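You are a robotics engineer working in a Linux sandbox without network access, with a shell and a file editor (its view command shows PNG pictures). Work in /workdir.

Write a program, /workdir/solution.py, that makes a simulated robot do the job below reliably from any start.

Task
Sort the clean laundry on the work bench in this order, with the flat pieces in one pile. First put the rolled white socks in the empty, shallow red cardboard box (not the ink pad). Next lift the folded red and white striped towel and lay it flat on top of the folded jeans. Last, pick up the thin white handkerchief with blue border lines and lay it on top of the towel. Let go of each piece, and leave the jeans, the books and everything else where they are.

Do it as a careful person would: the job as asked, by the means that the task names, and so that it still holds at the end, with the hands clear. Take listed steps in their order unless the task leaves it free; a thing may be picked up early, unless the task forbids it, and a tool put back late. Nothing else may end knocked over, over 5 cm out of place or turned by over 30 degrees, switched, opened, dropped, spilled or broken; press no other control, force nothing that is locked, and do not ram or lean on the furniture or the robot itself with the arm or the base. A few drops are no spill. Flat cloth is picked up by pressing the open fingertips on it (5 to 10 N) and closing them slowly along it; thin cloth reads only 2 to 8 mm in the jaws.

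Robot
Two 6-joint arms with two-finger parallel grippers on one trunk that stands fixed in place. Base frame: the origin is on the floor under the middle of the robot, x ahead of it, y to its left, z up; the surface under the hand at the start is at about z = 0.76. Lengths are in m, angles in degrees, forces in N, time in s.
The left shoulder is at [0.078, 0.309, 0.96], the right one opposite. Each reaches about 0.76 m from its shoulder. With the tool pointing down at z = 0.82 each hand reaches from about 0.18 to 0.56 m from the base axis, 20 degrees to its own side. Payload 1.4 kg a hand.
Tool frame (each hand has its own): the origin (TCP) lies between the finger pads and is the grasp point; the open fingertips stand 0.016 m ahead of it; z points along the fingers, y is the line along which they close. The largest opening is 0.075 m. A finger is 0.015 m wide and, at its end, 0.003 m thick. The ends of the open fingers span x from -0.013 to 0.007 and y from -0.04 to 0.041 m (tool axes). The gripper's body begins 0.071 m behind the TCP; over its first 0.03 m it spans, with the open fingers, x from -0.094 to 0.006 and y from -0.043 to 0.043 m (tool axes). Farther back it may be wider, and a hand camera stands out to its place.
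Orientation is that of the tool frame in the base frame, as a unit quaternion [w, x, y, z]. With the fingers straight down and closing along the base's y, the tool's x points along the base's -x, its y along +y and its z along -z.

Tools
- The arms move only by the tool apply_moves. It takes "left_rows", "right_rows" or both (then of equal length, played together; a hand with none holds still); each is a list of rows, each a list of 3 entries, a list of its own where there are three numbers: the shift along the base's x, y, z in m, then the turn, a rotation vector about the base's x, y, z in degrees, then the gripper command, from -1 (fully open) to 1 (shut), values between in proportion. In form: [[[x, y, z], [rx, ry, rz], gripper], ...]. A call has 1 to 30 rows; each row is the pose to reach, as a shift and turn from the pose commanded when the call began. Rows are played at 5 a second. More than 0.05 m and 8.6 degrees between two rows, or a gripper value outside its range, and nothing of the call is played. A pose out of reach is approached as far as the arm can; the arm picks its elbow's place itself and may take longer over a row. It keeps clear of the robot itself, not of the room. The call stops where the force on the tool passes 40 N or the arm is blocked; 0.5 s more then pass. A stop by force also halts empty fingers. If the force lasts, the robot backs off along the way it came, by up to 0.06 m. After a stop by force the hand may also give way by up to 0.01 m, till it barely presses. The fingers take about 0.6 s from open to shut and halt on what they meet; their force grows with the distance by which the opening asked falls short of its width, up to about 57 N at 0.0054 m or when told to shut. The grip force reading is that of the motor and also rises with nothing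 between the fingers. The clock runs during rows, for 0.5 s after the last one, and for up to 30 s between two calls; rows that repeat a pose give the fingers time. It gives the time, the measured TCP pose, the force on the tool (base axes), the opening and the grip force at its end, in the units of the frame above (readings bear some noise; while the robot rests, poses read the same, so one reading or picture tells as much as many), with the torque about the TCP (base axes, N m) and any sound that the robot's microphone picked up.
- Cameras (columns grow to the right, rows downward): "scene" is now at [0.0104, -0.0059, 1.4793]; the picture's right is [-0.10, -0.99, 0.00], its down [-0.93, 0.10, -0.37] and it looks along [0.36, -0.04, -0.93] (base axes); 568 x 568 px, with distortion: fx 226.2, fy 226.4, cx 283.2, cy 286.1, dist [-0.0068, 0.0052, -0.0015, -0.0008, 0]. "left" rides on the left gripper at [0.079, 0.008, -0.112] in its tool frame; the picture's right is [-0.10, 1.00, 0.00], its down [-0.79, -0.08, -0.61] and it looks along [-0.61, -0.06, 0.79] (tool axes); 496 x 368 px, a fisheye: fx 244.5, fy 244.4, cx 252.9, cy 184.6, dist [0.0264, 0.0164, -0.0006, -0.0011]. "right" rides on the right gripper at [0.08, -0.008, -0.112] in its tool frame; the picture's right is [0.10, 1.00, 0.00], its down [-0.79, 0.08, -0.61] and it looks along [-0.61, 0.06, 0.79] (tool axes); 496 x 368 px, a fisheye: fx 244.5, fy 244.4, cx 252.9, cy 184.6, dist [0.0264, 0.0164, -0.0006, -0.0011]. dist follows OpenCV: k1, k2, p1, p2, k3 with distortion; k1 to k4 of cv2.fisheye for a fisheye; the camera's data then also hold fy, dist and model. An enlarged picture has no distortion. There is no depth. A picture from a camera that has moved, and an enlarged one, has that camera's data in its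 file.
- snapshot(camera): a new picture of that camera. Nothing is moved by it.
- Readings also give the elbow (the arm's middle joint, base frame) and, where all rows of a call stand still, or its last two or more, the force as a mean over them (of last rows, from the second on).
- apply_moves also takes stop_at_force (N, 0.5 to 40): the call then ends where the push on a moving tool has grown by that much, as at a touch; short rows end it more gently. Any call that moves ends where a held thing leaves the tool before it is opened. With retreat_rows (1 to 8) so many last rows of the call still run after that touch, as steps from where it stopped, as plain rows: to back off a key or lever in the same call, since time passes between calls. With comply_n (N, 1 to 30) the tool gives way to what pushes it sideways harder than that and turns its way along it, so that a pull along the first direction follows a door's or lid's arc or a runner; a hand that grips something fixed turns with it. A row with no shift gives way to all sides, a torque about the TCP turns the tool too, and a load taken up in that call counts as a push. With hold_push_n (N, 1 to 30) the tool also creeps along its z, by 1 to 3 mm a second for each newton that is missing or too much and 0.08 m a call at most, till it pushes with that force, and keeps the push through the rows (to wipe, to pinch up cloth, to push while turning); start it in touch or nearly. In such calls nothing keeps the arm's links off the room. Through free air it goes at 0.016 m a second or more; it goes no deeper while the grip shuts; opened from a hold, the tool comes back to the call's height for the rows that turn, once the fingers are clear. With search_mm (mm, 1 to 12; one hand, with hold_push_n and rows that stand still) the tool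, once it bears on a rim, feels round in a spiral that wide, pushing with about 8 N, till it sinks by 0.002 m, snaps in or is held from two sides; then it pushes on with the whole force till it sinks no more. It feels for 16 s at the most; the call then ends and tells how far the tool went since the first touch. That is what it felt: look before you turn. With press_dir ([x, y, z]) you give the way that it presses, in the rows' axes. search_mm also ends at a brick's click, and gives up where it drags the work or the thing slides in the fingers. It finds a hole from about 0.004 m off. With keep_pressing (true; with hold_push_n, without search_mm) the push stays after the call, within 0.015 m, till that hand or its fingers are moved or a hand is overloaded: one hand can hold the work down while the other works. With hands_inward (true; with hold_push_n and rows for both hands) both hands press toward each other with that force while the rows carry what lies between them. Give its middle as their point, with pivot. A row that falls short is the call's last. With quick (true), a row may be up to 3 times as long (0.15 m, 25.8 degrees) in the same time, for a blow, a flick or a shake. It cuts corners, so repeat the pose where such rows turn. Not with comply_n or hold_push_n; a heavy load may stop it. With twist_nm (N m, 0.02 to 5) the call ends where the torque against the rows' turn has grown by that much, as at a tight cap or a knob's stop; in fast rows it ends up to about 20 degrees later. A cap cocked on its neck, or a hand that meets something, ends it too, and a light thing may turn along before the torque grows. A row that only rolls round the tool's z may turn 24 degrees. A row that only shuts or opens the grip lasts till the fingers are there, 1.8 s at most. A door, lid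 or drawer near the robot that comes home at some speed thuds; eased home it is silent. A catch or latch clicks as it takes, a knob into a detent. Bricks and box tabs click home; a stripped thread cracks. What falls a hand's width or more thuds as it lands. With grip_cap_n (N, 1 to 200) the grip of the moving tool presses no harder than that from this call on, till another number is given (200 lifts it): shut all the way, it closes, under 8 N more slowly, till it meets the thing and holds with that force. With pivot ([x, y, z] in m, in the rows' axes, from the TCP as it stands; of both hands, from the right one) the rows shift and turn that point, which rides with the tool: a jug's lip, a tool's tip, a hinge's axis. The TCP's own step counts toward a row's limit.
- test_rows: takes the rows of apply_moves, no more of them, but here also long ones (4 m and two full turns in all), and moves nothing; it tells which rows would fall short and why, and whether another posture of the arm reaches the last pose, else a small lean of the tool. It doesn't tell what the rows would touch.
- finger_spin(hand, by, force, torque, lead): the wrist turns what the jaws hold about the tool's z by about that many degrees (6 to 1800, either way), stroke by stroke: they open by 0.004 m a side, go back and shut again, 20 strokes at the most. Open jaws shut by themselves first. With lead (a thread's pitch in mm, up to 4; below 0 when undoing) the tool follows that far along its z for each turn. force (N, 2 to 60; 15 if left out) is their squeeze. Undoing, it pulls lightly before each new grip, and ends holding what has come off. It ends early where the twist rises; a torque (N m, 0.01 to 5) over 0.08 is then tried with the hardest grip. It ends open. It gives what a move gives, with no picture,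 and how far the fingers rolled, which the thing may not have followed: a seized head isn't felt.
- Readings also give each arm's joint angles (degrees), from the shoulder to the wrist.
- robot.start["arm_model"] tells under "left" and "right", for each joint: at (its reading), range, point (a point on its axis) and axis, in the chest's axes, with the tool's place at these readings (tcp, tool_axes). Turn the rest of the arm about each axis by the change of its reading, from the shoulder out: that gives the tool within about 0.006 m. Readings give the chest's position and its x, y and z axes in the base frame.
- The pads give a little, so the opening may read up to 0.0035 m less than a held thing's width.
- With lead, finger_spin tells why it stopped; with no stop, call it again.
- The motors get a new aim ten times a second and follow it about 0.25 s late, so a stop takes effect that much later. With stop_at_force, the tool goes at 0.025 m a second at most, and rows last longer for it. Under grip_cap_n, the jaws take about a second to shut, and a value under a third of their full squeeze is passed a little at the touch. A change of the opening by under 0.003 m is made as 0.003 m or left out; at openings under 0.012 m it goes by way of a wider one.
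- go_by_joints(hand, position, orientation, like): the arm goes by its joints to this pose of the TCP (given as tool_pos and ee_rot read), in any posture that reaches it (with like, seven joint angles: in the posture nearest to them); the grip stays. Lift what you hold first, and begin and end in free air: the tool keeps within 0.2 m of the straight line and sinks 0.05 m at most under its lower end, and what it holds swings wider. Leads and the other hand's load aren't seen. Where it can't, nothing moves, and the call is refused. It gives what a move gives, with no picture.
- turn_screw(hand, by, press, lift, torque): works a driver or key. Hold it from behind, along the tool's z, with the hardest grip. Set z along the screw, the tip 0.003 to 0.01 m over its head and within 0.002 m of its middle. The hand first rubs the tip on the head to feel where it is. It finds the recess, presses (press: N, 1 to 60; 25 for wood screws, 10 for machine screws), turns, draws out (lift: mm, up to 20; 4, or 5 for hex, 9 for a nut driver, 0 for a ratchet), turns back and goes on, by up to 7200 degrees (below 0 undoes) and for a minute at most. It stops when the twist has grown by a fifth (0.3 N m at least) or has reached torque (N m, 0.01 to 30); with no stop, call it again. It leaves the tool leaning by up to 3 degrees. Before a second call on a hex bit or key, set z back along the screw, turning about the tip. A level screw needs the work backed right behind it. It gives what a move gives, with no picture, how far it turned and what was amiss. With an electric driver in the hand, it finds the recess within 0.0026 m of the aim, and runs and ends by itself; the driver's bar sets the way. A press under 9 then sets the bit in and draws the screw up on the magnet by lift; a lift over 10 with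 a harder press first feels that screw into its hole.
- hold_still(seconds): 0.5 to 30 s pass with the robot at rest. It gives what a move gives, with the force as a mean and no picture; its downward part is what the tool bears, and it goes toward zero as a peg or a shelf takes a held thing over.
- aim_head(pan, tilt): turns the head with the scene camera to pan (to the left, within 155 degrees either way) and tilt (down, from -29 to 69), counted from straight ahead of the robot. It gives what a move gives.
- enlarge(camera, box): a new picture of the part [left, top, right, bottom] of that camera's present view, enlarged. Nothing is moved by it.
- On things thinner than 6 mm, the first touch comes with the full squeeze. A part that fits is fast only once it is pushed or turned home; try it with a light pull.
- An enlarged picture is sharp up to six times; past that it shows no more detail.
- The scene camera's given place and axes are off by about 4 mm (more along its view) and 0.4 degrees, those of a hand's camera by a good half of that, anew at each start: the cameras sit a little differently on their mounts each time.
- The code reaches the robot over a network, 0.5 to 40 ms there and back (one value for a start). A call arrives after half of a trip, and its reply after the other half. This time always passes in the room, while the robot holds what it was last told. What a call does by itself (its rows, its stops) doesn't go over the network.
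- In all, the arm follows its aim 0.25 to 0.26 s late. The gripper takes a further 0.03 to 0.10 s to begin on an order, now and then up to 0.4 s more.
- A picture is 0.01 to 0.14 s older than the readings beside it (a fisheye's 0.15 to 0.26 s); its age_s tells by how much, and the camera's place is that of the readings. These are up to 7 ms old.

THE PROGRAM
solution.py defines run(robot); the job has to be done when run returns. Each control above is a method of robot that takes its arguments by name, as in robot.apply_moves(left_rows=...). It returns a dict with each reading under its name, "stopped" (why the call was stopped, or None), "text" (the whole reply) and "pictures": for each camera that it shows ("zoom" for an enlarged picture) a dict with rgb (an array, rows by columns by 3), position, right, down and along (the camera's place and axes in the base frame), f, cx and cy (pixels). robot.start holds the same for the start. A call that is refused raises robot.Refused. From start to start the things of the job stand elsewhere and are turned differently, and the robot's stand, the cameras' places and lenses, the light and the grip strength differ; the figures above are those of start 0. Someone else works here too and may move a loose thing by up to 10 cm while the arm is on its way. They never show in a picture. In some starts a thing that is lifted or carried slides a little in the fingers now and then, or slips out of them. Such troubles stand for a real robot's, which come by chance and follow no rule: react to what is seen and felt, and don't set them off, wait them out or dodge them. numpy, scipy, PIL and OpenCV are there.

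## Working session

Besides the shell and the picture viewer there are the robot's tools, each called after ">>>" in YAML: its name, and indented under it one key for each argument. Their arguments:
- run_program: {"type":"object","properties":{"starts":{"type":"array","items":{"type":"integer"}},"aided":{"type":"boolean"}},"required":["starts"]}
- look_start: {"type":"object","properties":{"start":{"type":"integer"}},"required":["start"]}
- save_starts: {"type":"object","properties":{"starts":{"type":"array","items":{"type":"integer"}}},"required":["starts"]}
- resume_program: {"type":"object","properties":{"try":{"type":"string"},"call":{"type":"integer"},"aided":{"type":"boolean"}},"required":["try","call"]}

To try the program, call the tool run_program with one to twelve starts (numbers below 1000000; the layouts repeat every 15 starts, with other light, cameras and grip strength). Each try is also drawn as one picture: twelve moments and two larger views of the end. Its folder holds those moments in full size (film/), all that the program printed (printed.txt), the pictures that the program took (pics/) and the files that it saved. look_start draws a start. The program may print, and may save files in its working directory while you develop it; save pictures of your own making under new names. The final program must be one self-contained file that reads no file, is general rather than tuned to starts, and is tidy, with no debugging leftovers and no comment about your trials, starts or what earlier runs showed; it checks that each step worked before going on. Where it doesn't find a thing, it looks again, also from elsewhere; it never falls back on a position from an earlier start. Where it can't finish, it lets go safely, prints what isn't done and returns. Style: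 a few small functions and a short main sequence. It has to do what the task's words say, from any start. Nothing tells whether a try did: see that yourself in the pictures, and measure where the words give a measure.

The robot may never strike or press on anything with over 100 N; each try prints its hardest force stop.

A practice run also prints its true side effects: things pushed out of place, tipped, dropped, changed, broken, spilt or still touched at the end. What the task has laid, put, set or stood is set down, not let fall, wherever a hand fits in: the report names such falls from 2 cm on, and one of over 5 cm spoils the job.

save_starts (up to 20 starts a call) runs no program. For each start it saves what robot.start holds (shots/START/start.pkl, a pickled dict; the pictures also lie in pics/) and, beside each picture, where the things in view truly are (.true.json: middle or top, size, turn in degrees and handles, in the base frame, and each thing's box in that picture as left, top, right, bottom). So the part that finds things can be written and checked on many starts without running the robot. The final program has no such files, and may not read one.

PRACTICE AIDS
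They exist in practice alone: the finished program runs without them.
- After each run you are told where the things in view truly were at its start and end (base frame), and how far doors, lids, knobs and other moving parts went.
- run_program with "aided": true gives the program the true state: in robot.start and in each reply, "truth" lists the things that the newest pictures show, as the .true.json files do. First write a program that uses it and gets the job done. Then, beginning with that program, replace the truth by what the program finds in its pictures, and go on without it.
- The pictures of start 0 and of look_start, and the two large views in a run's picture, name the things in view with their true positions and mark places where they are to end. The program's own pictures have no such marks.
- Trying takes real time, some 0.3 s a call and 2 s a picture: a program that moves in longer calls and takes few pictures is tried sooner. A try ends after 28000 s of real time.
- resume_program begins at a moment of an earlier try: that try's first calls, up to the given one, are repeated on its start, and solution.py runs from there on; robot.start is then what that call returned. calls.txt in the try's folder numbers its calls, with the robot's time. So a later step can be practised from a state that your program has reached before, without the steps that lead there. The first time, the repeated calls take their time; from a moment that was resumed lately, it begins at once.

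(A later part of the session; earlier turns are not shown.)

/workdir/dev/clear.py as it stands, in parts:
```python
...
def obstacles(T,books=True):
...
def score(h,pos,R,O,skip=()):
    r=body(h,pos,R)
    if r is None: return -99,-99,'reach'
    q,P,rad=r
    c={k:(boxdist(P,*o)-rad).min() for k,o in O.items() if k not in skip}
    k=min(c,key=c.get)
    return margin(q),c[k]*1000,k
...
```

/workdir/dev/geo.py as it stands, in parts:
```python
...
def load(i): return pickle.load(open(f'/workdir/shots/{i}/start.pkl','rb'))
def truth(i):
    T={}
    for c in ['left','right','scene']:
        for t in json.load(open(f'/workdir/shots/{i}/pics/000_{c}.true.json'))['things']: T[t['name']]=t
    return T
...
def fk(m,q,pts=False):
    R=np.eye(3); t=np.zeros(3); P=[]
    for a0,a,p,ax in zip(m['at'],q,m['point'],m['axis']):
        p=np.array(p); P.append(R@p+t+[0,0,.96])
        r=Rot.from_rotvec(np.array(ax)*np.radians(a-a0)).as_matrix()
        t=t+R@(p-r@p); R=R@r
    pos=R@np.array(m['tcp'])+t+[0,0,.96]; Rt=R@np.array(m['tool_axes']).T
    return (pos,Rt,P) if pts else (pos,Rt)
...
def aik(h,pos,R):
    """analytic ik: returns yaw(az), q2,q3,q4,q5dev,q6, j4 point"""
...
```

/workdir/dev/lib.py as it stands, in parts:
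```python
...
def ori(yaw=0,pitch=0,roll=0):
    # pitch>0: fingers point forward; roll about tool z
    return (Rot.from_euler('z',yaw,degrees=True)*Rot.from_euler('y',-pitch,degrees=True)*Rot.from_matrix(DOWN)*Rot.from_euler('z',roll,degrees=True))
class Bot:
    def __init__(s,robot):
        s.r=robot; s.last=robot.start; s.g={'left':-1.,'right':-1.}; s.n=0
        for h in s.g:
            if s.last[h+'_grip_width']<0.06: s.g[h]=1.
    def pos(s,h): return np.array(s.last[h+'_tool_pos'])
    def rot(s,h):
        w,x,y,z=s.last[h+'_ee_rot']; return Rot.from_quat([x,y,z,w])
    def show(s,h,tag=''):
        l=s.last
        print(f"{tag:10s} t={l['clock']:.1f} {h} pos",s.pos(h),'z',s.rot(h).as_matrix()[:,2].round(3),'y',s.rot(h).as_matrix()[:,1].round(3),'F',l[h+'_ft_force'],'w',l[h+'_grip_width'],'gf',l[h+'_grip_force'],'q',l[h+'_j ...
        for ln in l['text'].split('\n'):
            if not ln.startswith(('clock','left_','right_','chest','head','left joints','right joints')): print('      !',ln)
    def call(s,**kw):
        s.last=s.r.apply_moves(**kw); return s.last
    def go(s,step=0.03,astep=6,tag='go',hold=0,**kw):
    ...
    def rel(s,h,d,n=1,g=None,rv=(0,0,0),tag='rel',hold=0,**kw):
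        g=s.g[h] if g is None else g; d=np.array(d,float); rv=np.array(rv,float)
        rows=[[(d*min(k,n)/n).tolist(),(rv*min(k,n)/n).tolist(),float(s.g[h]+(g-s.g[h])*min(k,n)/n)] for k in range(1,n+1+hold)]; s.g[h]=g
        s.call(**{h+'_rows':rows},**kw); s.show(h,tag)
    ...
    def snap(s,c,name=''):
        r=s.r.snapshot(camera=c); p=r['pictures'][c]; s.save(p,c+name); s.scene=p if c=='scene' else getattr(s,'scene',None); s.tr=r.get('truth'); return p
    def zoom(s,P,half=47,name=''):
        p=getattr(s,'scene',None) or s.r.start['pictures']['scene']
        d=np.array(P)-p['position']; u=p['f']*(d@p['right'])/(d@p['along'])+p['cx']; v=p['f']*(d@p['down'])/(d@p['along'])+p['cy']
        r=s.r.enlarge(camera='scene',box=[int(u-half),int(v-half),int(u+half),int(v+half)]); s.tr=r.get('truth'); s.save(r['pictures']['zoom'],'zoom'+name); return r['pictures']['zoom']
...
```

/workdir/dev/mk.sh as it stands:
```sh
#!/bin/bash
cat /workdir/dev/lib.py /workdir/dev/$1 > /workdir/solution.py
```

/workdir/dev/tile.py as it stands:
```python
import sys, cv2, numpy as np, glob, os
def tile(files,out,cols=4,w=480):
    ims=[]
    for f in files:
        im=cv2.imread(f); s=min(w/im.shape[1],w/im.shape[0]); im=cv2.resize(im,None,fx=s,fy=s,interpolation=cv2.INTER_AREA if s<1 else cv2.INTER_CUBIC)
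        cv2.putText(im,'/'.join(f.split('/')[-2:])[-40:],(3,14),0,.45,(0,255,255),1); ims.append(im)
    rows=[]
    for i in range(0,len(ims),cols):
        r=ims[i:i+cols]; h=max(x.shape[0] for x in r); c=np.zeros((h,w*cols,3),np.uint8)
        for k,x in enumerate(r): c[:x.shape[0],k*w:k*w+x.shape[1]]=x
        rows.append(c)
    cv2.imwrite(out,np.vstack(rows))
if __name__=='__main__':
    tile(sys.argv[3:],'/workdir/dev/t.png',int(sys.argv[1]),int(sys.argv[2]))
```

```bash
cd /workdir; for R in $(ls -d runs/* | tail -2); do echo $R; cut -c1-230 $R/printed.txt; done; python3 dev/tile.py 4 480 $R/0[2-9]*.png $R/1*.png
```

```text
runs/005_start3
go         t=4.2 left pos [0.2174 0.4778 1.0181] z [ 0.142  0.085 -0.986] y [-0.498  0.867  0.003] F [-2.9, -4.8, -3.7] w 0.0751 gf 0.1 q [-47.2, -6.2, 0.0, 100.8, 76.2, 87.4, -17.1] None
go         t=4.2 right pos [ 0.2193 -0.5371  1.0291] z [ 0.198 -0.169 -0.966] y [ 0.641  0.767 -0.003] F [-1.4, 4.6, -4.5] w 0.0751 gf 0.0 q [-56.1, -0.3, 0.0, 92.9, 72.9, 85.9, -15.7] None
go         t=9.1 left pos [0.4214 0.0565 0.999 ] z [ 0.64  -0.638 -0.428] y [0.717 0.297 0.631] F [-3.7, 1.2, -2.6] w 0.0751 gf 0.1 q [34.8, -5.6, 0.0, 130.8, -9.5, 81.0, -48.7] None
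go         t=11.1 left pos [ 0.2844 -0.1652  0.9105] z [ 0.493 -0.852 -0.177] y [ 0.084 -0.155  0.984] F [-0.8, 4.8, 4.1] w 0.0529 gf 0.1 q [73.2, 35.0, 0.0, 131.1, -65.6, 103.0, -87.9] None
go         t=12.0 left pos [ 0.2915 -0.1825  0.8727] z [ 0.503 -0.846 -0.176] y [ 0.087 -0.153  0.984] F [-0.8, 4.3, 5.3] w 0.0529 gf 0.1 q [73.2, 45.2, 0.0, 125.1, -69.9, 103.8, -87.7] None
go         t=13.4 left pos [ 0.3159 -0.2219  0.8689] z [ 0.514 -0.843 -0.157] y [ 0.083 -0.133  0.988] F [-2.3, 3.2, 2.6] w 0.0529 gf 0.1 q [71.8, 51.2, 0.0, 112.3, -64.1, 103.1, -87.7] None
      ! left hand out of reach, approached as far as the arm can: row 4 (row 4: the arm would meet the robot's body; short by 0.008 m and 0.0 degrees)
go         t=14.2 left pos [ 0.3159 -0.2219  0.869 ] z [ 0.514 -0.843 -0.157] y [ 0.083 -0.133  0.988] F [-1.4, 3.1, 2.7] w 0.0529 gf 0.0 q [71.8, 51.2, 0.0, 112.3, -64.1, 103.1, -87.7] None
      ! left hand out of reach, approached as far as the arm can: row 1 (row 1: the arm would meet the robot's body; short by 0.023 m and 1.0 degrees)
{'name': 'folded tea towel', 'centre': [0.402, -0.286, 0.858], 'size': [0.158, 0.164, 0.017], 'yaw': -89.0, 'tilt': 0, 'foot_top_z': [0.85, 0.867]}
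rel        t=16.6 left pos [ 0.3162 -0.222   0.866 ] z [ 0.514 -0.841 -0.165] y [ 0.087 -0.141  0.986] F [-1.6, 2.0, 1.2] w 0.0 gf 43.1 q [71.8, 51.5, 0.0, 112.1, -63.8, 103.1, -87.7] None
{'name': 'folded tea towel', 'centre': [0.406, -0.287, 0.858], 'size': [0.158, 0.164, 0.017], 'yaw': -90.0, 'tilt': 0, 'foot_top_z': [0.85, 0.867]}
rel        t=18.4 left pos [ 0.3174 -0.2237  0.9188] z [ 0.515 -0.841 -0.17 ] y [ 0.088 -0.145  0.986] F [1.0, -2.5, -3.1] w 0.0 gf 43.7 q [71.7, 42.1, 0.0, 112.6, -54.6, 103.0, -87.8] None
{'name': 'folded tea towel', 'centre': [0.406, -0.287, 0.858], 'size': [0.158, 0.164, 0.017], 'yaw': -90.0, 'tilt': 0, 'foot_top_z': [0.85, 0.867]}
off [ 0.0425 -0.043   0.1091]
go         t=22.1 left pos [0.3002 0.0556 0.9397] z [ 0.427 -0.73  -0.534] y [ 0.267 -0.462  0.846] F [1.8, -3.8, -0.3] w 0.0 gf 42.9 q [47.8, -22.0, 0.0, 158.4, -13.6, 79.9, -96.6] None
{'name': 'folded tea towel', 'centre': [0.406, -0.287, 0.858], 'size': [0.158, 0.164, 0.017], 'yaw': -90.0, 'tilt': 0, 'foot_top_z': [0.85, 0.867]}
go         t=23.8 left pos [0.2987 0.0594 0.8926] z [ 0.413 -0.724 -0.553] y [ 0.274 -0.48   0.833] F [-1.9, -0.4, 3.1] w 0.0 gf 43.1 q [47.1, -10.9, 0.0, 164.5, -29.3, 79.1, -97.4] None
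{'name': 'folded tea towel', 'centre': [0.406, -0.287, 0.858], 'size': [0.158, 0.164, 0.017], 'yaw': -90.0, 'tilt': 0, 'foot_top_z': [0.85, 0.867]}
go         t=26.0 left pos [0.2988 0.0563 0.8531] z [ 0.417 -0.727 -0.545] y [ 0.275 -0.471  0.838] F [1.1, 1.4, 2.9] w 0.0 gf 42.9 q [47.7, 6.4, 0.0, 167.8, -50.6, 79.5, -96.7] None
{'name': 'folded tea towel', 'centre': [0.406, -0.287, 0.858], 'size': [0.158, 0.164, 0.017], 'yaw': -90.0, 'tilt': 0, 'foot_top_z': [0.85, 0.867]}
go         t=28.0 left pos [0.2982 0.0578 0.8217] z [ 0.417 -0.727 -0.545] y [ 0.275 -0.471  0.838] F [0.4, -0.9, 3.9] w 0.0 gf 42.5 q [47.7, 21.5, 0.0, 168.7, -66.4, 79.6, -96.7] None
{'name': 'folded tea towel', 'centre': [0.406, -0.287, 0.858], 'size': [0.158, 0.164, 0.017], 'yaw': -90.0, 'tilt': 0, 'foot_top_z': [0.85, 0.867]}
go         t=29.6 left pos [0.2972 0.0597 0.8115] z [ 0.416 -0.723 -0.551] y [ 0.28  -0.475  0.834] F [-0.8, 0.2, 3.4] w 0.0374 gf 0.0 q [47.7, 26.0, 0.0, 168.7, -70.6, 79.8, -96.7] None
{'name': 'folded tea towel', 'centre': [0.406, -0.287, 0.858], 'size': [0.158, 0.164, 0.017], 'yaw': -90.0, 'tilt': 0, 'foot_top_z': [0.85, 0.867]}
rel        t=30.8 left pos [0.2928 0.0675 0.8131] z [ 0.42  -0.723 -0.548] y [ 0.278 -0.473  0.836] F [0.6, -0.2, 3.4] w 0.0374 gf 0.0 q [47.1, 26.1, 0.0, 170.9, -73.1, 79.3, -96.9] None
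      ! left hand out of reach, approached as far as the arm can: row 3 (row 3: the arm would meet the robot's body; short by 0.01 m and 0.0 degrees)
{'name': 'folded tea towel', 'centre': [0.406, -0.287, 0.858], 'size': [0.158, 0.164, 0.017], 'yaw': -90.0, 'tilt': 0, 'foot_top_z': [0.85, 0.867]}
rel        t=32.2 left pos [0.2913 0.0988 0.9276] z [ 0.419 -0.721 -0.552] y [ 0.281 -0.475  0.834] F [-0.3, -0.6, -4.5] w 0.0744 gf 0.1 q [40.0, -32.2, 0.0, 164.7, -7.3, 73.5, -101.1] None
{'name': 'folded tea towel', 'centre': [0.406, -0.287, 0.858], 'size': [0.158, 0.164, 0.017], 'yaw': -90.0, 'tilt': 0, 'foot_top_z': [0.85, 0.867]} {'name': 'folded jeans', 'centre': [0.36, -0.016, 0.776], 'size': [0.281, 0.341, 0
runs/005_start6
go         t=3.4 left pos [0.2189 0.478  1.0177] z [ 0.144  0.086 -0.986] y [-0.504  0.864  0.002] F [0.1, -2.9, -1.8] w 0.075 gf 0.1 q [-47.1, -6.1, 0.0, 100.8, 76.0, 87.3, -16.7] None
go         t=3.4 right pos [ 0.2182 -0.5379  1.0291] z [ 0.194 -0.163 -0.967] y [ 0.641  0.768 -0.001] F [0.3, 0.8, 0.0] w 0.075 gf 0.0 q [-56.4, 0.2, 0.0, 92.4, 73.3, 85.9, -16.0] None
go         t=8.3 left pos [0.4198 0.0557 0.9999] z [ 0.641 -0.636 -0.429] y [0.715 0.291 0.636] F [-4.1, 4.4, -1.2] w 0.075 gf 0.0 q [35.2, -5.9, 0.0, 130.7, -9.0, 81.4, -48.9] None
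go         t=11.3 left pos [ 0.304  -0.2745  0.9112] z [ 0.45  -0.877 -0.168] y [ 0.075 -0.15   0.986] F [-0.7, 4.5, 2.1] w 0.0521 gf 0.0 q [73.9, 49.0, 0.0, 100.8, -49.9, 100.9, -88.3] None
go         t=12.3 left pos [ 0.3095 -0.29    0.8707] z [ 0.457 -0.87  -0.185] y [ 0.08  -0.167  0.983] F [-3.0, 7.6, 4.6] w 0.0521 gf 0.0 q [73.9, 57.4, 0.0, 94.0, -50.5, 101.4, -88.2] None
go         t=13.9 left pos [ 0.34   -0.352   0.8679] z [ 0.467 -0.869 -0.16 ] y [ 0.076 -0.141  0.987] F [-4.9, 13.3, 4.8] w 0.0521 gf 0.2 q [72.8, 71.1, 0.0, 66.2, -37.9, 100.9, -88.2] None
go         t=14.7 left pos [ 0.3426 -0.3514  0.8597] z [ 0.46  -0.872 -0.168] y [ 0.079 -0.149  0.986] F [-2.5, 6.3, 3.8] w 0.0521 gf 0.1 q [72.4, 72.0, 0.0, 65.8, -37.9, 100.2, -88.2] None
{'name': 'folded tea towel', 'centre': [0.414, -0.401, 0.858], 'size': [0.158, 0.164, 0.017], 'yaw': -92.0, 'tilt': 0, 'foot_top_z': [0.85, 0.867]}
rel        t=17.3 left pos [ 0.3432 -0.3545  0.8725] z [ 0.46  -0.879 -0.125] y [ 0.058 -0.111  0.992] F [0.3, -3.2, -1.5] w 0.0095 gf 46.7 q [72.4, 71.9, 0.0, 65.3, -39.9, 100.0, -88.7] None
{'name': 'folded tea towel', 'centre': [0.414, -0.403, 0.865], 'size': [0.158, 0.164, 0.017], 'yaw': -92.0, 'tilt': 6, 'foot_top_z': [0.849, 0.881]}
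rel        t=19.1 left pos [ 0.3427 -0.3503  0.8939] z [ 0.455 -0.864 -0.217] y [ 0.093 -0.196  0.976] F [2.1, -5.5, -3.6] w 0.0093 gf 45.7 q [72.3, 65.8, 0.0, 67.0, -30.0, 99.9, -88.3] None
{'name': 'folded tea towel', 'centre': [0.413, -0.399, 0.877], 'size': [0.158, 0.164, 0.017], 'yaw': -92.0, 'tilt': 11, 'foot_top_z': [0.85, 0.905]}
off [ 0.0395 -0.0004  0.0777]
go         t=22.5 left pos [ 0.3176 -0.0913  0.9455] z [ 0.422 -0.736 -0.529] y [ 0.277 -0.451  0.849] F [1.3, -4.6, -1.7] w 0.0099 gf 47.9 q [62.9, 8.7, 0.0, 130.8, -17.6, 92.4, -87.6] None
{'name': 'folded tea towel', 'centre': [0.389, -0.13, 0.906], 'size': [0.158, 0.164, 0.017], 'yaw': -95.0, 'tilt': 31, 'foot_top_z': [0.843, 0.969]}
go         t=24.4 left pos [ 0.3153 -0.0865  0.8967] z [ 0.42  -0.726 -0.545] y [ 0.279 -0.468  0.838] F [0.3, -2.7, 0.8] w 0.0097 gf 46.2 q [62.9, 15.7, 0.0, 135.7, -28.4, 92.5, -88.0] None
{'name': 'folded tea towel', 'centre': [0.387, -0.125, 0.857], 'size': [0.158, 0.164, 0.017], 'yaw': -95.0, 'tilt': 32, 'foot_top_z': [0.793, 0.921]}
go         t=27.3 left pos [ 0.321  -0.0935  0.8673] z [ 0.436 -0.75  -0.497] y [ 0.237 -0.437  0.867] F [0.3, -1.3, 2.7] w 0.0131 gf 7.5 q [62.6, 24.4, 0.0, 137.2, -41.7, 92.3, -89.5] None
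{'name': 'folded tea towel', 'centre': [0.397, -0.135, 0.838], 'size': [0.158, 0.164, 0.017], 'yaw': -93.0, 'tilt': 27, 'foot_top_z': [0.785, 0.891]}
go         t=29.7 left pos [ 0.3206 -0.0935  0.8341] z [ 0.431 -0.745 -0.509] y [ 0.249 -0.445  0.861] F [-2.5, 2.0, 6.5] w 0.0158 gf 8.4 q [62.6, 31.5, 0.0, 137.2, -48.1, 92.3, -89.1] None
{'name': 'folded tea towel', 'centre': [0.401, -0.136, 0.822], 'size': [0.158, 0.164, 0.017], 'yaw': -88.0, 'tilt': 20, 'foot_top_z': [0.785, 0.859]}
go         t=32.6 left pos [ 0.3181 -0.0882  0.8144] z [ 0.422 -0.725 -0.544] y [ 0.272 -0.471  0.839] F [-2.8, 3.5, 8.0] w 0.0376 gf 0.2 q [62.6, 34.1, 0.0, 137.3, -48.4, 92.4, -88.6] None
{'name': 'folded tea towel', 'centre': [0.404, -0.128, 0.8], 'size': [0.158, 0.164, 0.017], 'yaw': -89.0, 'tilt': 0, 'foot_top_z': [0.791, 0.809]}
rel        t=34.6 left pos [ 0.3012 -0.0593  0.8143] z [ 0.424 -0.738 -0.525] y [ 0.261 -0.455  0.851] F [2.7, -3.9, -1.0] w 0.0376 gf 0.1 q [62.8, 32.0, 0.0, 146.2, -56.6, 92.3, -88.6] None
      ! left hand out of reach, approached as far as the arm can: row 7 (row 7: the arm would meet the robot's body; short by 0.01 m and 0.0 degrees)
{'name': 'folded tea towel', 'centre': [0.404, -0.128, 0.8], 'size': [0.158, 0.164, 0.017], 'yaw': -90.0, 'tilt': 0, 'foot_top_z': [0.791, 0.808]}
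rel        t=36.0 left pos [ 0.2883 -0.0108  0.9026] z [ 0.392 -0.679 -0.62 ] y [ 0.314 -0.535  0.784] F [0.5, 0.1, -4.9] w 0.075 gf 0.0 q [60.4, -2.1, 0.0, 148.9, -18.5, 90.4, -89.5] None
{'name': 'folded tea towel', 'centre': [0.404, -0.128, 0.8], 'size': [0.158, 0.164, 0.017], 'yaw': -90.0, 'tilt': 0, 'foot_top_z': [0.791, 0.808]} {'name': 'folded jeans', 'centre': [0.375, -0.135, 0.776], 'size': [0.281, 0.341, 0
```

View /workdir/dev/t.png

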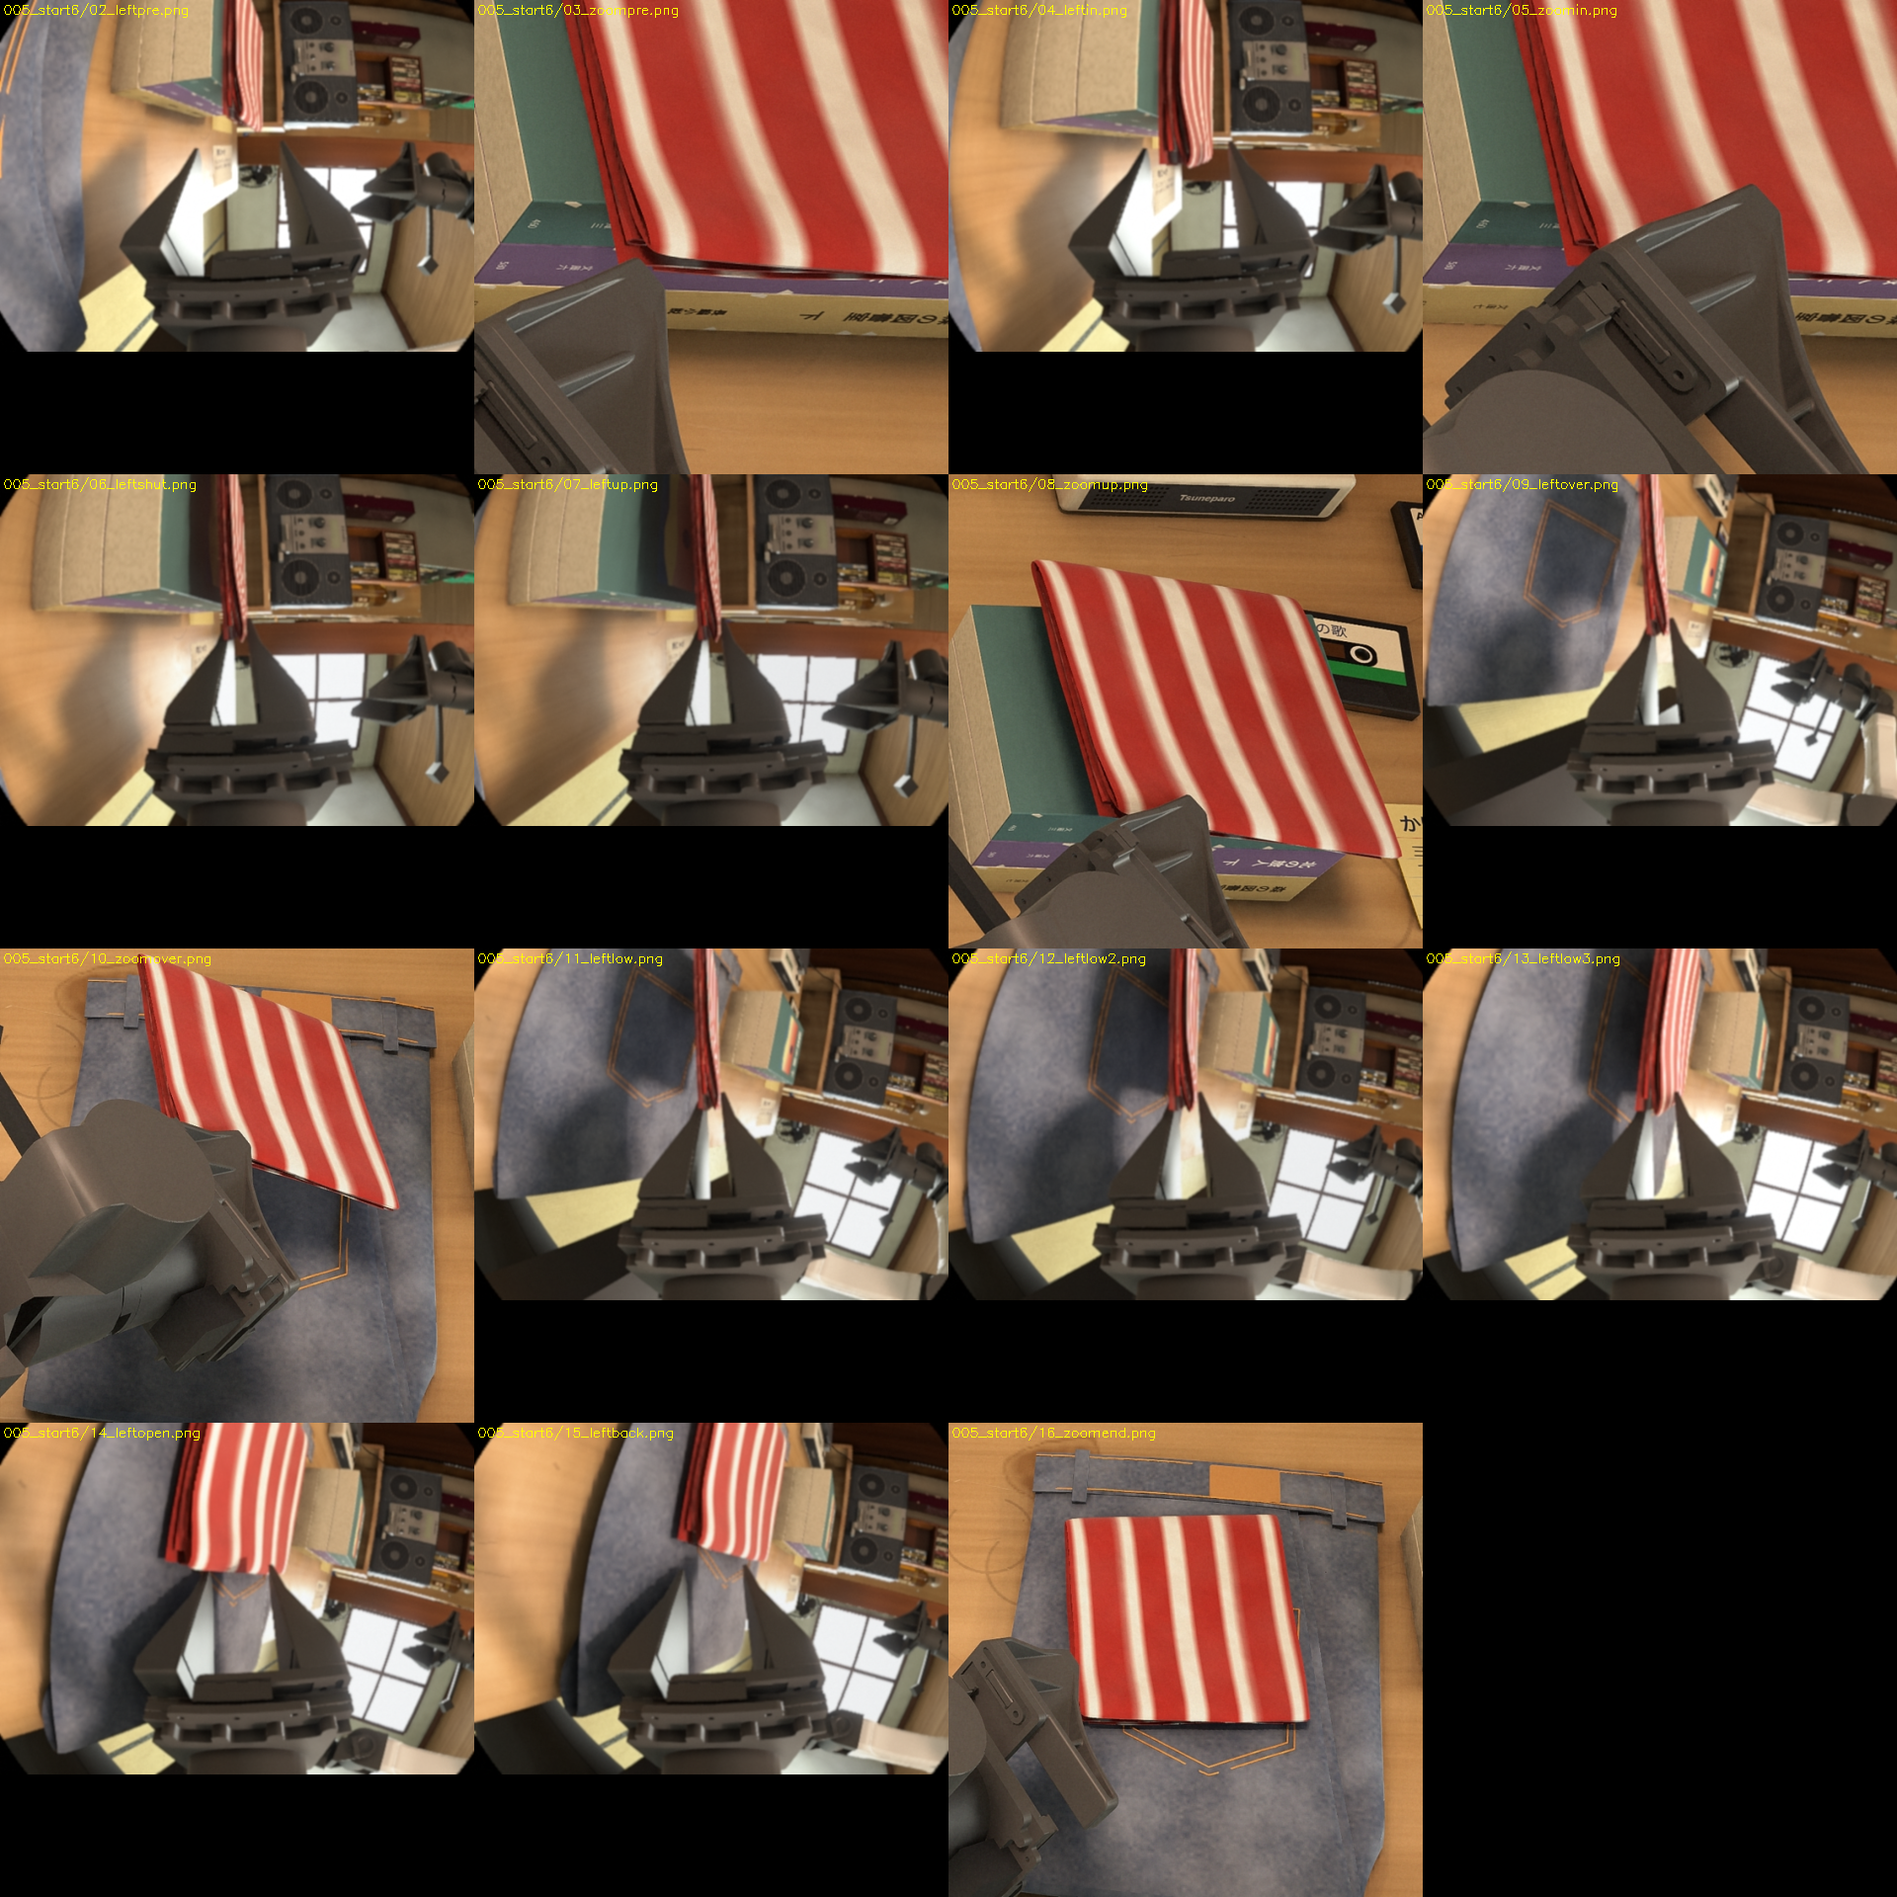

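```bash
cd /workdir; cat > dev/t3.py <<'E'
from clear import *
m=load(3)['arm_model']
for h,q in (('left',[71.8,51.2,0,112.3,-64.1,103.1,-87.7]),('left',[47.1,26.1,0,170.9,-73.1,79.3,-96.9]),('left',[62.8,32,0,146.2,-56.6,92.3,-88.6]),('right',[-58.2,-9.3,0,161.8,-16.6,42.8,-27]),('left',[47.7, 26.0, 0.0, 168.7, -70.6, 79.8, -96.7]),('left',[73.2, 45.2, 0.0, 125.1, -69.9, 103.8, -87.7])):
    p,R=fk(m[h],q); qq,J,W=aik(h,p,R); print(p,J,W,score(h,p,R,obstacles(truth(3)),('books','jeans','table','socks','box')))
for dip in (12,20,28):
  print('grasp dip',dip)
  for i in range(15):
    T=truth(i); O=obstacles(T); t=T['folded tea towel']; a=np.radians(t['yaw']+90); u=np.array([np.cos(a),np.sin(a),0]); v=np.array([-u[1],u[0],0]); s=''
    for th in (-55,-62,-70,-78):
        R=ori(th+np.degrees(a),90-dip,90); G=np.array(t['centre'])-u*.065+v*.034-.016*R[:,2]
        for back in (0,.06):
            mm,cl,k=score('left',G-back*R[:,2],R,O,('books',)); s+=f' {mm:4.0f} {cl:3.0f} {k[:3]}'
        s+=' |'
    if i in (0,2,3,4,9,11,12,13): print(f'{i:2d}',s)
E
cd dev; python3 t3.py; cd ..
python3 - <<'E'
s=open('/workdir/dev/lib.py').read()
s=s.replace("def show(s,h,tag=''):\n        l=s.last\n","def show(s,h,tag=''):\n        l=s.last; print=log\n")
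s=s.replace("class Bot:","def log(*a):\n    with open('log.txt','a') as f: __builtins__['print'](*a,file=f) if isinstance(__builtins__,dict) else __builtins__.print(*a,file=f)\nclass Bot:")
s=s.replace("""s.pos(h),'z',s.rot(h).as_matrix()[:,2].round(3),'y',s.rot(h).as_matrix()[:,1].round(3),'F',l[h+'_ft_force'],'w',l[h+'_grip_width'],'gf',l[h+'_grip_force'],'q',l[h+'_joint angles'],l['stopped'])""","""s.pos(h).round(3),'z',s.rot(h).as_matrix()[:,2].round(2),'F',l[h+'_ft_force'],'w',l[h+'_grip_width'],'q',[int(x) for x in l[h+'_joint angles']])""")
s=s.replace("print('      !',ln)","print('      !',ln[:170])")
open('/workdir/dev/lib.py','w').write(s)
E
cat > dev/e5.py <<'E'
SH={'left':np.array([.06,.3]),'right':np.array([.06,-.3])}
def pitch_for(h,P,lo=20):
    r=np.hypot(*(P[:2]-SH[h]))
    for p in range(lo,85):
        a=np.radians(p); R=r-.24*np.sin(a)+.044*np.cos(a)-.02; Z=P[2]+.24*np.cos(a)+.044*np.sin(a)-.96
        if np.hypot(R,Z)<.508: return p
    return 85
def pose(h,P,az=None,lo=25):
    d=P[:2]-SH[h]; a=np.degrees(np.arctan2(d[1],d[0])) if az is None else az
    R=ori(a,pitch_for(h,P,lo)); return P-.016*R.as_matrix()[:,2],R
def hk(b):
    t=b.T('handkerchief'); log('   HK',t and (t['centre'],t['own_corners'],t['lies_open']))
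def run(robot):
    b=Bot(robot)
    b.go(left=([.22,.48,1.02],ori(30,10)),right=([.22,-.54,1.03],ori(-40,15)))
    robot.aim_head(pan=0,tilt=60)
    b.snap('scene'); T={t['name']:t for t in b.tr}
    t=T['handkerchief']; c=np.array(t['centre']); j=np.array(T['folded jeans']['centre'])
    C={'left':np.array(t['own_corners'][0]),'right':np.array(t['own_corners'][1])}
    P={h:C[h]+(c-C[h])*.04/.175 for h in C}; AZ={'left':-30,'right':None}
    def both(off,g,Q=P,**kw): b.go(**{h:(*pose(h,Q[h]+off,AZ[h]),g) for h in Q},**kw)
    b.go(right=([.4,-.2,1.0],ori(20,30)),step=.04,astep=8)
    both([0,0,.1],0.,step=.04,astep=8)
    both([0,0,.02],0.); both([0,0,.015],0.)
    b.snap('left'); b.snap('right'); b.zoom(c,60)
    for h in P: b.rel(h,[0,0,-.032],6,hold=2,tag='press')
    b.snap('left'); b.snap('right')
    b.call(**{h+'_rows':[[[0,0,0],[0,0,0],min(1,k/10)] for k in range(1,13)] for h in P}); b.g={'left':1.,'right':1.}
    for h in P: b.show(h,'shut')
    b.snap('left'); b.snap('right'); hk(b)
    both([0,0,.08],1.,step=.015)
    b.zoom(c,60); hk(b)
    span=np.linalg.norm(P['left']-P['right'])
    both([0,-.05,.27],1.,step=.02)
    b.zoom(c+[-.1,0,.1],70); hk(b)
    Q={'left':np.array([j[0],j[1]+span/2-.005,.795]),'right':np.array([j[0],j[1]-span/2+.005,.795])}
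    AZ['left']=-40
    both([.125,0,.25],1.,Q,step=.02)
    b.zoom(j+[0,0,.1],70); hk(b)
    both([.125,0,.20],1.,Q,step=.015)
    both([.0,0,.10],1.,Q,step=.015)
    b.zoom(j,70); hk(b)
    both([-.1,0,.012],1.,Q,step=.015)
    b.zoom(j,70); hk(b)
    both([-.1,0,.012],0.,Q,hold=3)
    both([-.12,0,.12],0.,Q)
    b.go(left=([.22,.48,1.02],ori(30,10)),right=([.22,-.54,1.03],ori(-40,15)))
    b.zoom(j,60); hk(b)
E
dev/mk.sh e5.py
```

```text
[ 0.316 -0.222  0.869] [ 0.17  -0.035  0.907] [ 0.193 -0.105  0.895] (np.float64(23.93612192337571), np.float64(-18.15757629297622), 'plate')
[0.293 0.067 0.813] [0.143 0.21  0.945] [0.185 0.165 0.904] (np.float64(4.1845220306252315), np.float64(0.3576477623738125), 'plate')
[ 0.302 -0.059  0.815] [0.164 0.097 0.941] [0.193 0.041 0.902] (np.float64(28.884713882949058), np.float64(4.907977807166196), 'plate')
[ 0.287 -0.46   0.859] [ 0.136 -0.422  1.031] [ 0.163 -0.466  0.978] (np.float64(13.186709340735575), np.float64(41.71548668607848), 'plate')
[0.297 0.059 0.812] [0.149 0.202 0.945] [0.19  0.157 0.903] (np.float64(6.384274672247585), np.float64(3.843330016424361), 'plate')
[ 0.292 -0.182  0.872] [0.149 0.005 0.915] [ 0.17  -0.065  0.901] (np.float64(18.129564241364903), np.float64(-17.468859219323683), 'plate')
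grasp dip 12
 0   -99 -99 rea   33  -7 pla |  -99 -99 rea   31   2 pla |   28  34 pla   28  20 pla |   26  42 jea   26  43 pla |
 2   -99 -99 rea   31  48 pla |  -99 -99 rea   29  55 jea |  -99 -99 rea   27  55 jea |  -99 -99 rea   24  55 jea |
 3    32 -12 pla   26 -13 pla |   30  -3 pla   23  -8 pla |   28  12 pla   21   2 pla |   25  29 pla   22  20 pla |
 4    32 -19 pla   32 -19 pla |   30 -12 pla   30  -9 pla |   27   3 pla   27  -1 pla |   25  22 pla   25  19 pla |
 9   -99 -99 rea   25  -8 pla |  -99 -99 rea   30   2 pla |  -99 -99 rea   27  22 pla |  -99 -99 rea   25  47 pla |
11    31  12 pla   31  -1 pla |   29  26 pla   29  12 pla |   27  44 pla   27  33 pla |   24  52 jea   24  55 jea |
12    33 -20 pla   33 -20 pla |   31 -15 pla   30 -14 pla |   29  -3 pla   27  -6 pla |   26  14 pla   26   8 pla |
13    32 -20 pla   32 -20 pla |   30 -14 pla   30 -11 pla |   28   1 pla   28  -2 pla |   25  19 pla   25  17 pla |
grasp dip 20
 0   -99 -99 rea   36  16 pla |  -99 -99 rea   33  28 pla |  -99 -99 rea   29  46 pla |   22  55 jea   25  67 pla |
 2   -99 -99 rea   20  75 pla |  -99 -99 rea   30  76 jea |  -99 -99 rea   26  76 jea |  -99 -99 rea   22  76 jea |
 3    34  18 pla   35  -0 pla |   31  25 pla   32  12 pla |   27  35 pla   27  29 pla |   23  48 pla   23  49 pla |
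 4    34   7 pla   35 -10 pla |   31  18 pla   31  -8 pla |   27  28 pla   27  12 pla |   23  41 pla   23  34 pla |
 9   -99 -99 rea  -99 -99 rea |  -99 -99 rea   27  19 pla |  -99 -99 rea   27  39 pla |  -99 -99 rea   23  62 pla |
11    33  36 pla   33  25 pla |   30  46 pla   30  39 pla |   26  60 pla   26  59 pla |   22  68 jea   22  76 jea |
12    36   6 pla   37 -10 pla |   33  14 pla   33 -10 pla |   29  24 pla   29   7 pla |   25  35 pla   25  27 pla |
13    34   5 pla   35 -10 pla |   31  15 pla   31 -10 pla |   27  25 pla   27   8 pla |   24  38 pla   23  30 pla |
grasp dip 28
 0   -99 -99 rea   34  21 pla |  -99 -99 rea   34  32 pla |  -99 -99 rea   29  49 pla |  -99 -99 rea   24  68 pla |
 2   -99 -99 rea  -99 -99 rea |  -99 -99 rea  -99 -99 rea |  -99 -99 rea  -99 -99 rea |  -99 -99 rea  -99 -99 rea |
 3    37  33 pla   38  11 pla |   32  40 pla   33  18 pla |   27  50 pla   27  33 pla |   22  62 pla   21  51 pla |
 4    36   6 pla   37  -3 pla |   32  15 pla   32   4 pla |   27  27 pla   27  17 pla |   22  41 pla   21  36 pla |
 9   -99 -99 rea  -99 -99 rea |  -99 -99 rea  -99 -99 rea |  -99 -99 rea  -99 -99 rea |  -99 -99 rea  -99 -99 rea |
11    24  53 pla   35  29 pla |   30  62 pla   30  42 pla |   25  74 pla   25  61 pla |   20  82 jea   20  82 pla |
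12    39  11 pla   40  -3 pla |   34  18 pla   35   4 pla |   29  28 pla   29  14 pla |   24  40 pla   24  30 pla |
13    36   2 pla   37  -3 pla |   32  11 pla   32   0 pla |   27  23 pla   27  14 pla |   22  37 pla   22  32 pla |
```

>>> run_program:
  starts: [10,2]
  aided: true

```text
start 10: the program ran to its end; ended at 48 s after 32 calls; force stops 0; side effects: none; picture: runs/006_start10/film.png
truly, at the start (base frame, m): rolled socks middle [0.325, 0.47, 0.79], turned -49.0 degrees; red box top [0.333, 0.279, 0.764], turned 93.0 degrees; folded tea towel middle [0.435, -0.309, 0.858], turned -89.0 degrees; folded jeans middle [0.457, -0.002, 0.776], turned 90.0 degrees; handkerchief middle [0.619, 0.317, 0.779], its own corners [[0.491, 0.44, 0.779], [0.499, 0.191, 0.78], [0.746, 0.201, 0.779], [0.741, 0.442, 0.781]], 100% lying open; red card box middle [0.333, 0.279, 0.773], turned 93.0 degrees; book middle [0.444, -0.3, 0.835], turned -89.0 degrees; book middle [0.444, -0.3, 0.805], turned -89.0 degrees; book middle [0.444, -0.3, 0.775], turned -89.0 degrees; right bench drawer middle [0.433, -0.285, 0.645], slid to 0.0 (shut 0.0, open 0.32)
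truly, at the end (base frame, m): rolled socks middle [0.325, 0.47, 0.79], turned -49.0 degrees; red box top [0.333, 0.279, 0.764], turned 93.0 degrees; folded tea towel middle [0.435, -0.309, 0.858], turned -89.0 degrees; folded jeans middle [0.457, -0.002, 0.776], turned 90.0 degrees; handkerchief middle [0.62, 0.322, 0.779], its own corners [[0.5, 0.451, 0.779], [0.492, 0.205, 0.78], [0.74, 0.194, 0.779], [0.748, 0.442, 0.781]], 100% lying open; recipe card middle [0.303, -0.523, 0.761], turned -89.0 degrees; recipe card middle [0.408, -0.521, 0.761], turned -89.0 degrees; red card box middle [0.333, 0.279, 0.773], turned 93.0 degrees; book middle [0.444, -0.3, 0.835], turned -89.0 degrees; book middle [0.444, -0.3, 0.805], turned -89.0 degrees; book middle [0.444, -0.3, 0.775], turned -89.0 degrees; cassette middle [0.539, -0.578, 0.764], turned -81.0 degrees; cassette middle [0.542, -0.448, 0.764], turned -99.0 degrees
truly, parts that move: right bench drawer slides from 0 (shut) to 320 (open) mm: 0 at the start, 0 to 0 on the way, 0 at the end; disc player play key slides from 0 (shut) to 2 (open) mm: -0 at the start, -0 to -0 on the way, -0 at the end; disc player skip key slides from 0 (shut) to 2 (open) mm: -0 at the start, -0 to -0 on the way, -0 at the end; iron heat dial turns from 0 (shut) to 270 (open) degrees: 0 at the start, 0 to 0 on the way, 0 at the end; left bench drawer slides from 0 (shut) to 320 (open) mm: 0 at the start, 0 to 0 on the way, 0 at the end

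start 2: the program ran to its end; ended at 43 s after 32 calls; force stops 0; side effects: none; picture: runs/006_start2/film.png
truly, at the start (base frame, m): rolled socks middle [0.428, 0.284, 0.79], turned -115.0 degrees; red box top [0.414, 0.122, 0.764], turned -7.0 degrees; folded tea towel middle [0.494, -0.467, 0.858], turned -91.0 degrees; folded jeans middle [0.533, -0.17, 0.776], turned -96.0 degrees; handkerchief middle [0.705, 0.15, 0.779], its own corners [[0.583, 0.278, 0.779], [0.58, 0.029, 0.78], [0.828, 0.028, 0.779], [0.832, 0.27, 0.781]], 100% lying open; red card box middle [0.414, 0.122, 0.773], turned -7.0 degrees; left bench drawer middle [0.51, 0.166, 0.645], slid to 0.0 (shut 0.0, open 0.32); book middle [0.505, -0.459, 0.835], turned -91.0 degrees; book middle [0.505, -0.459, 0.805], turned -91.0 degrees; book middle [0.505, -0.459, 0.775], turned -91.0 degrees
truly, at the end (base frame, m): rolled socks middle [0.428, 0.284, 0.79], turned -115.0 degrees; red box top [0.414, 0.122, 0.764], turned -7.0 degrees; folded tea towel middle [0.494, -0.467, 0.858], turned -91.0 degrees; folded jeans middle [0.533, -0.17, 0.776], turned -96.0 degrees; handkerchief middle [0.522, -0.166, 0.794], its own corners [[0.404, -0.043, 0.797], [0.397, -0.273, 0.792], [0.637, -0.294, 0.792], [0.646, -0.045, 0.793]], 93% lying open; recipe card middle [0.354, -0.675, 0.761], turned -91.0 degrees; book middle [0.505, -0.459, 0.835], turned -91.0 degrees; book middle [0.505, -0.459, 0.805], turned -91.0 degrees; book middle [0.505, -0.459, 0.775], turned -91.0 degrees; recipe card middle [0.459, -0.678, 0.761], turned -91.0 degrees
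truly, parts that move: left bench drawer slides from 0 (shut) to 320 (open) mm: 0 at the start, 0 to 0 on the way, 0 at the end; right bench drawer slides from 0 (shut) to 320 (open) mm: 0 at the start, 0 to 0 on the way, 0 at the end; iron heat dial turns from 0 (shut) to 270 (open) degrees: 0 at the start, 0 to 0 on the way, 0 at the end
```

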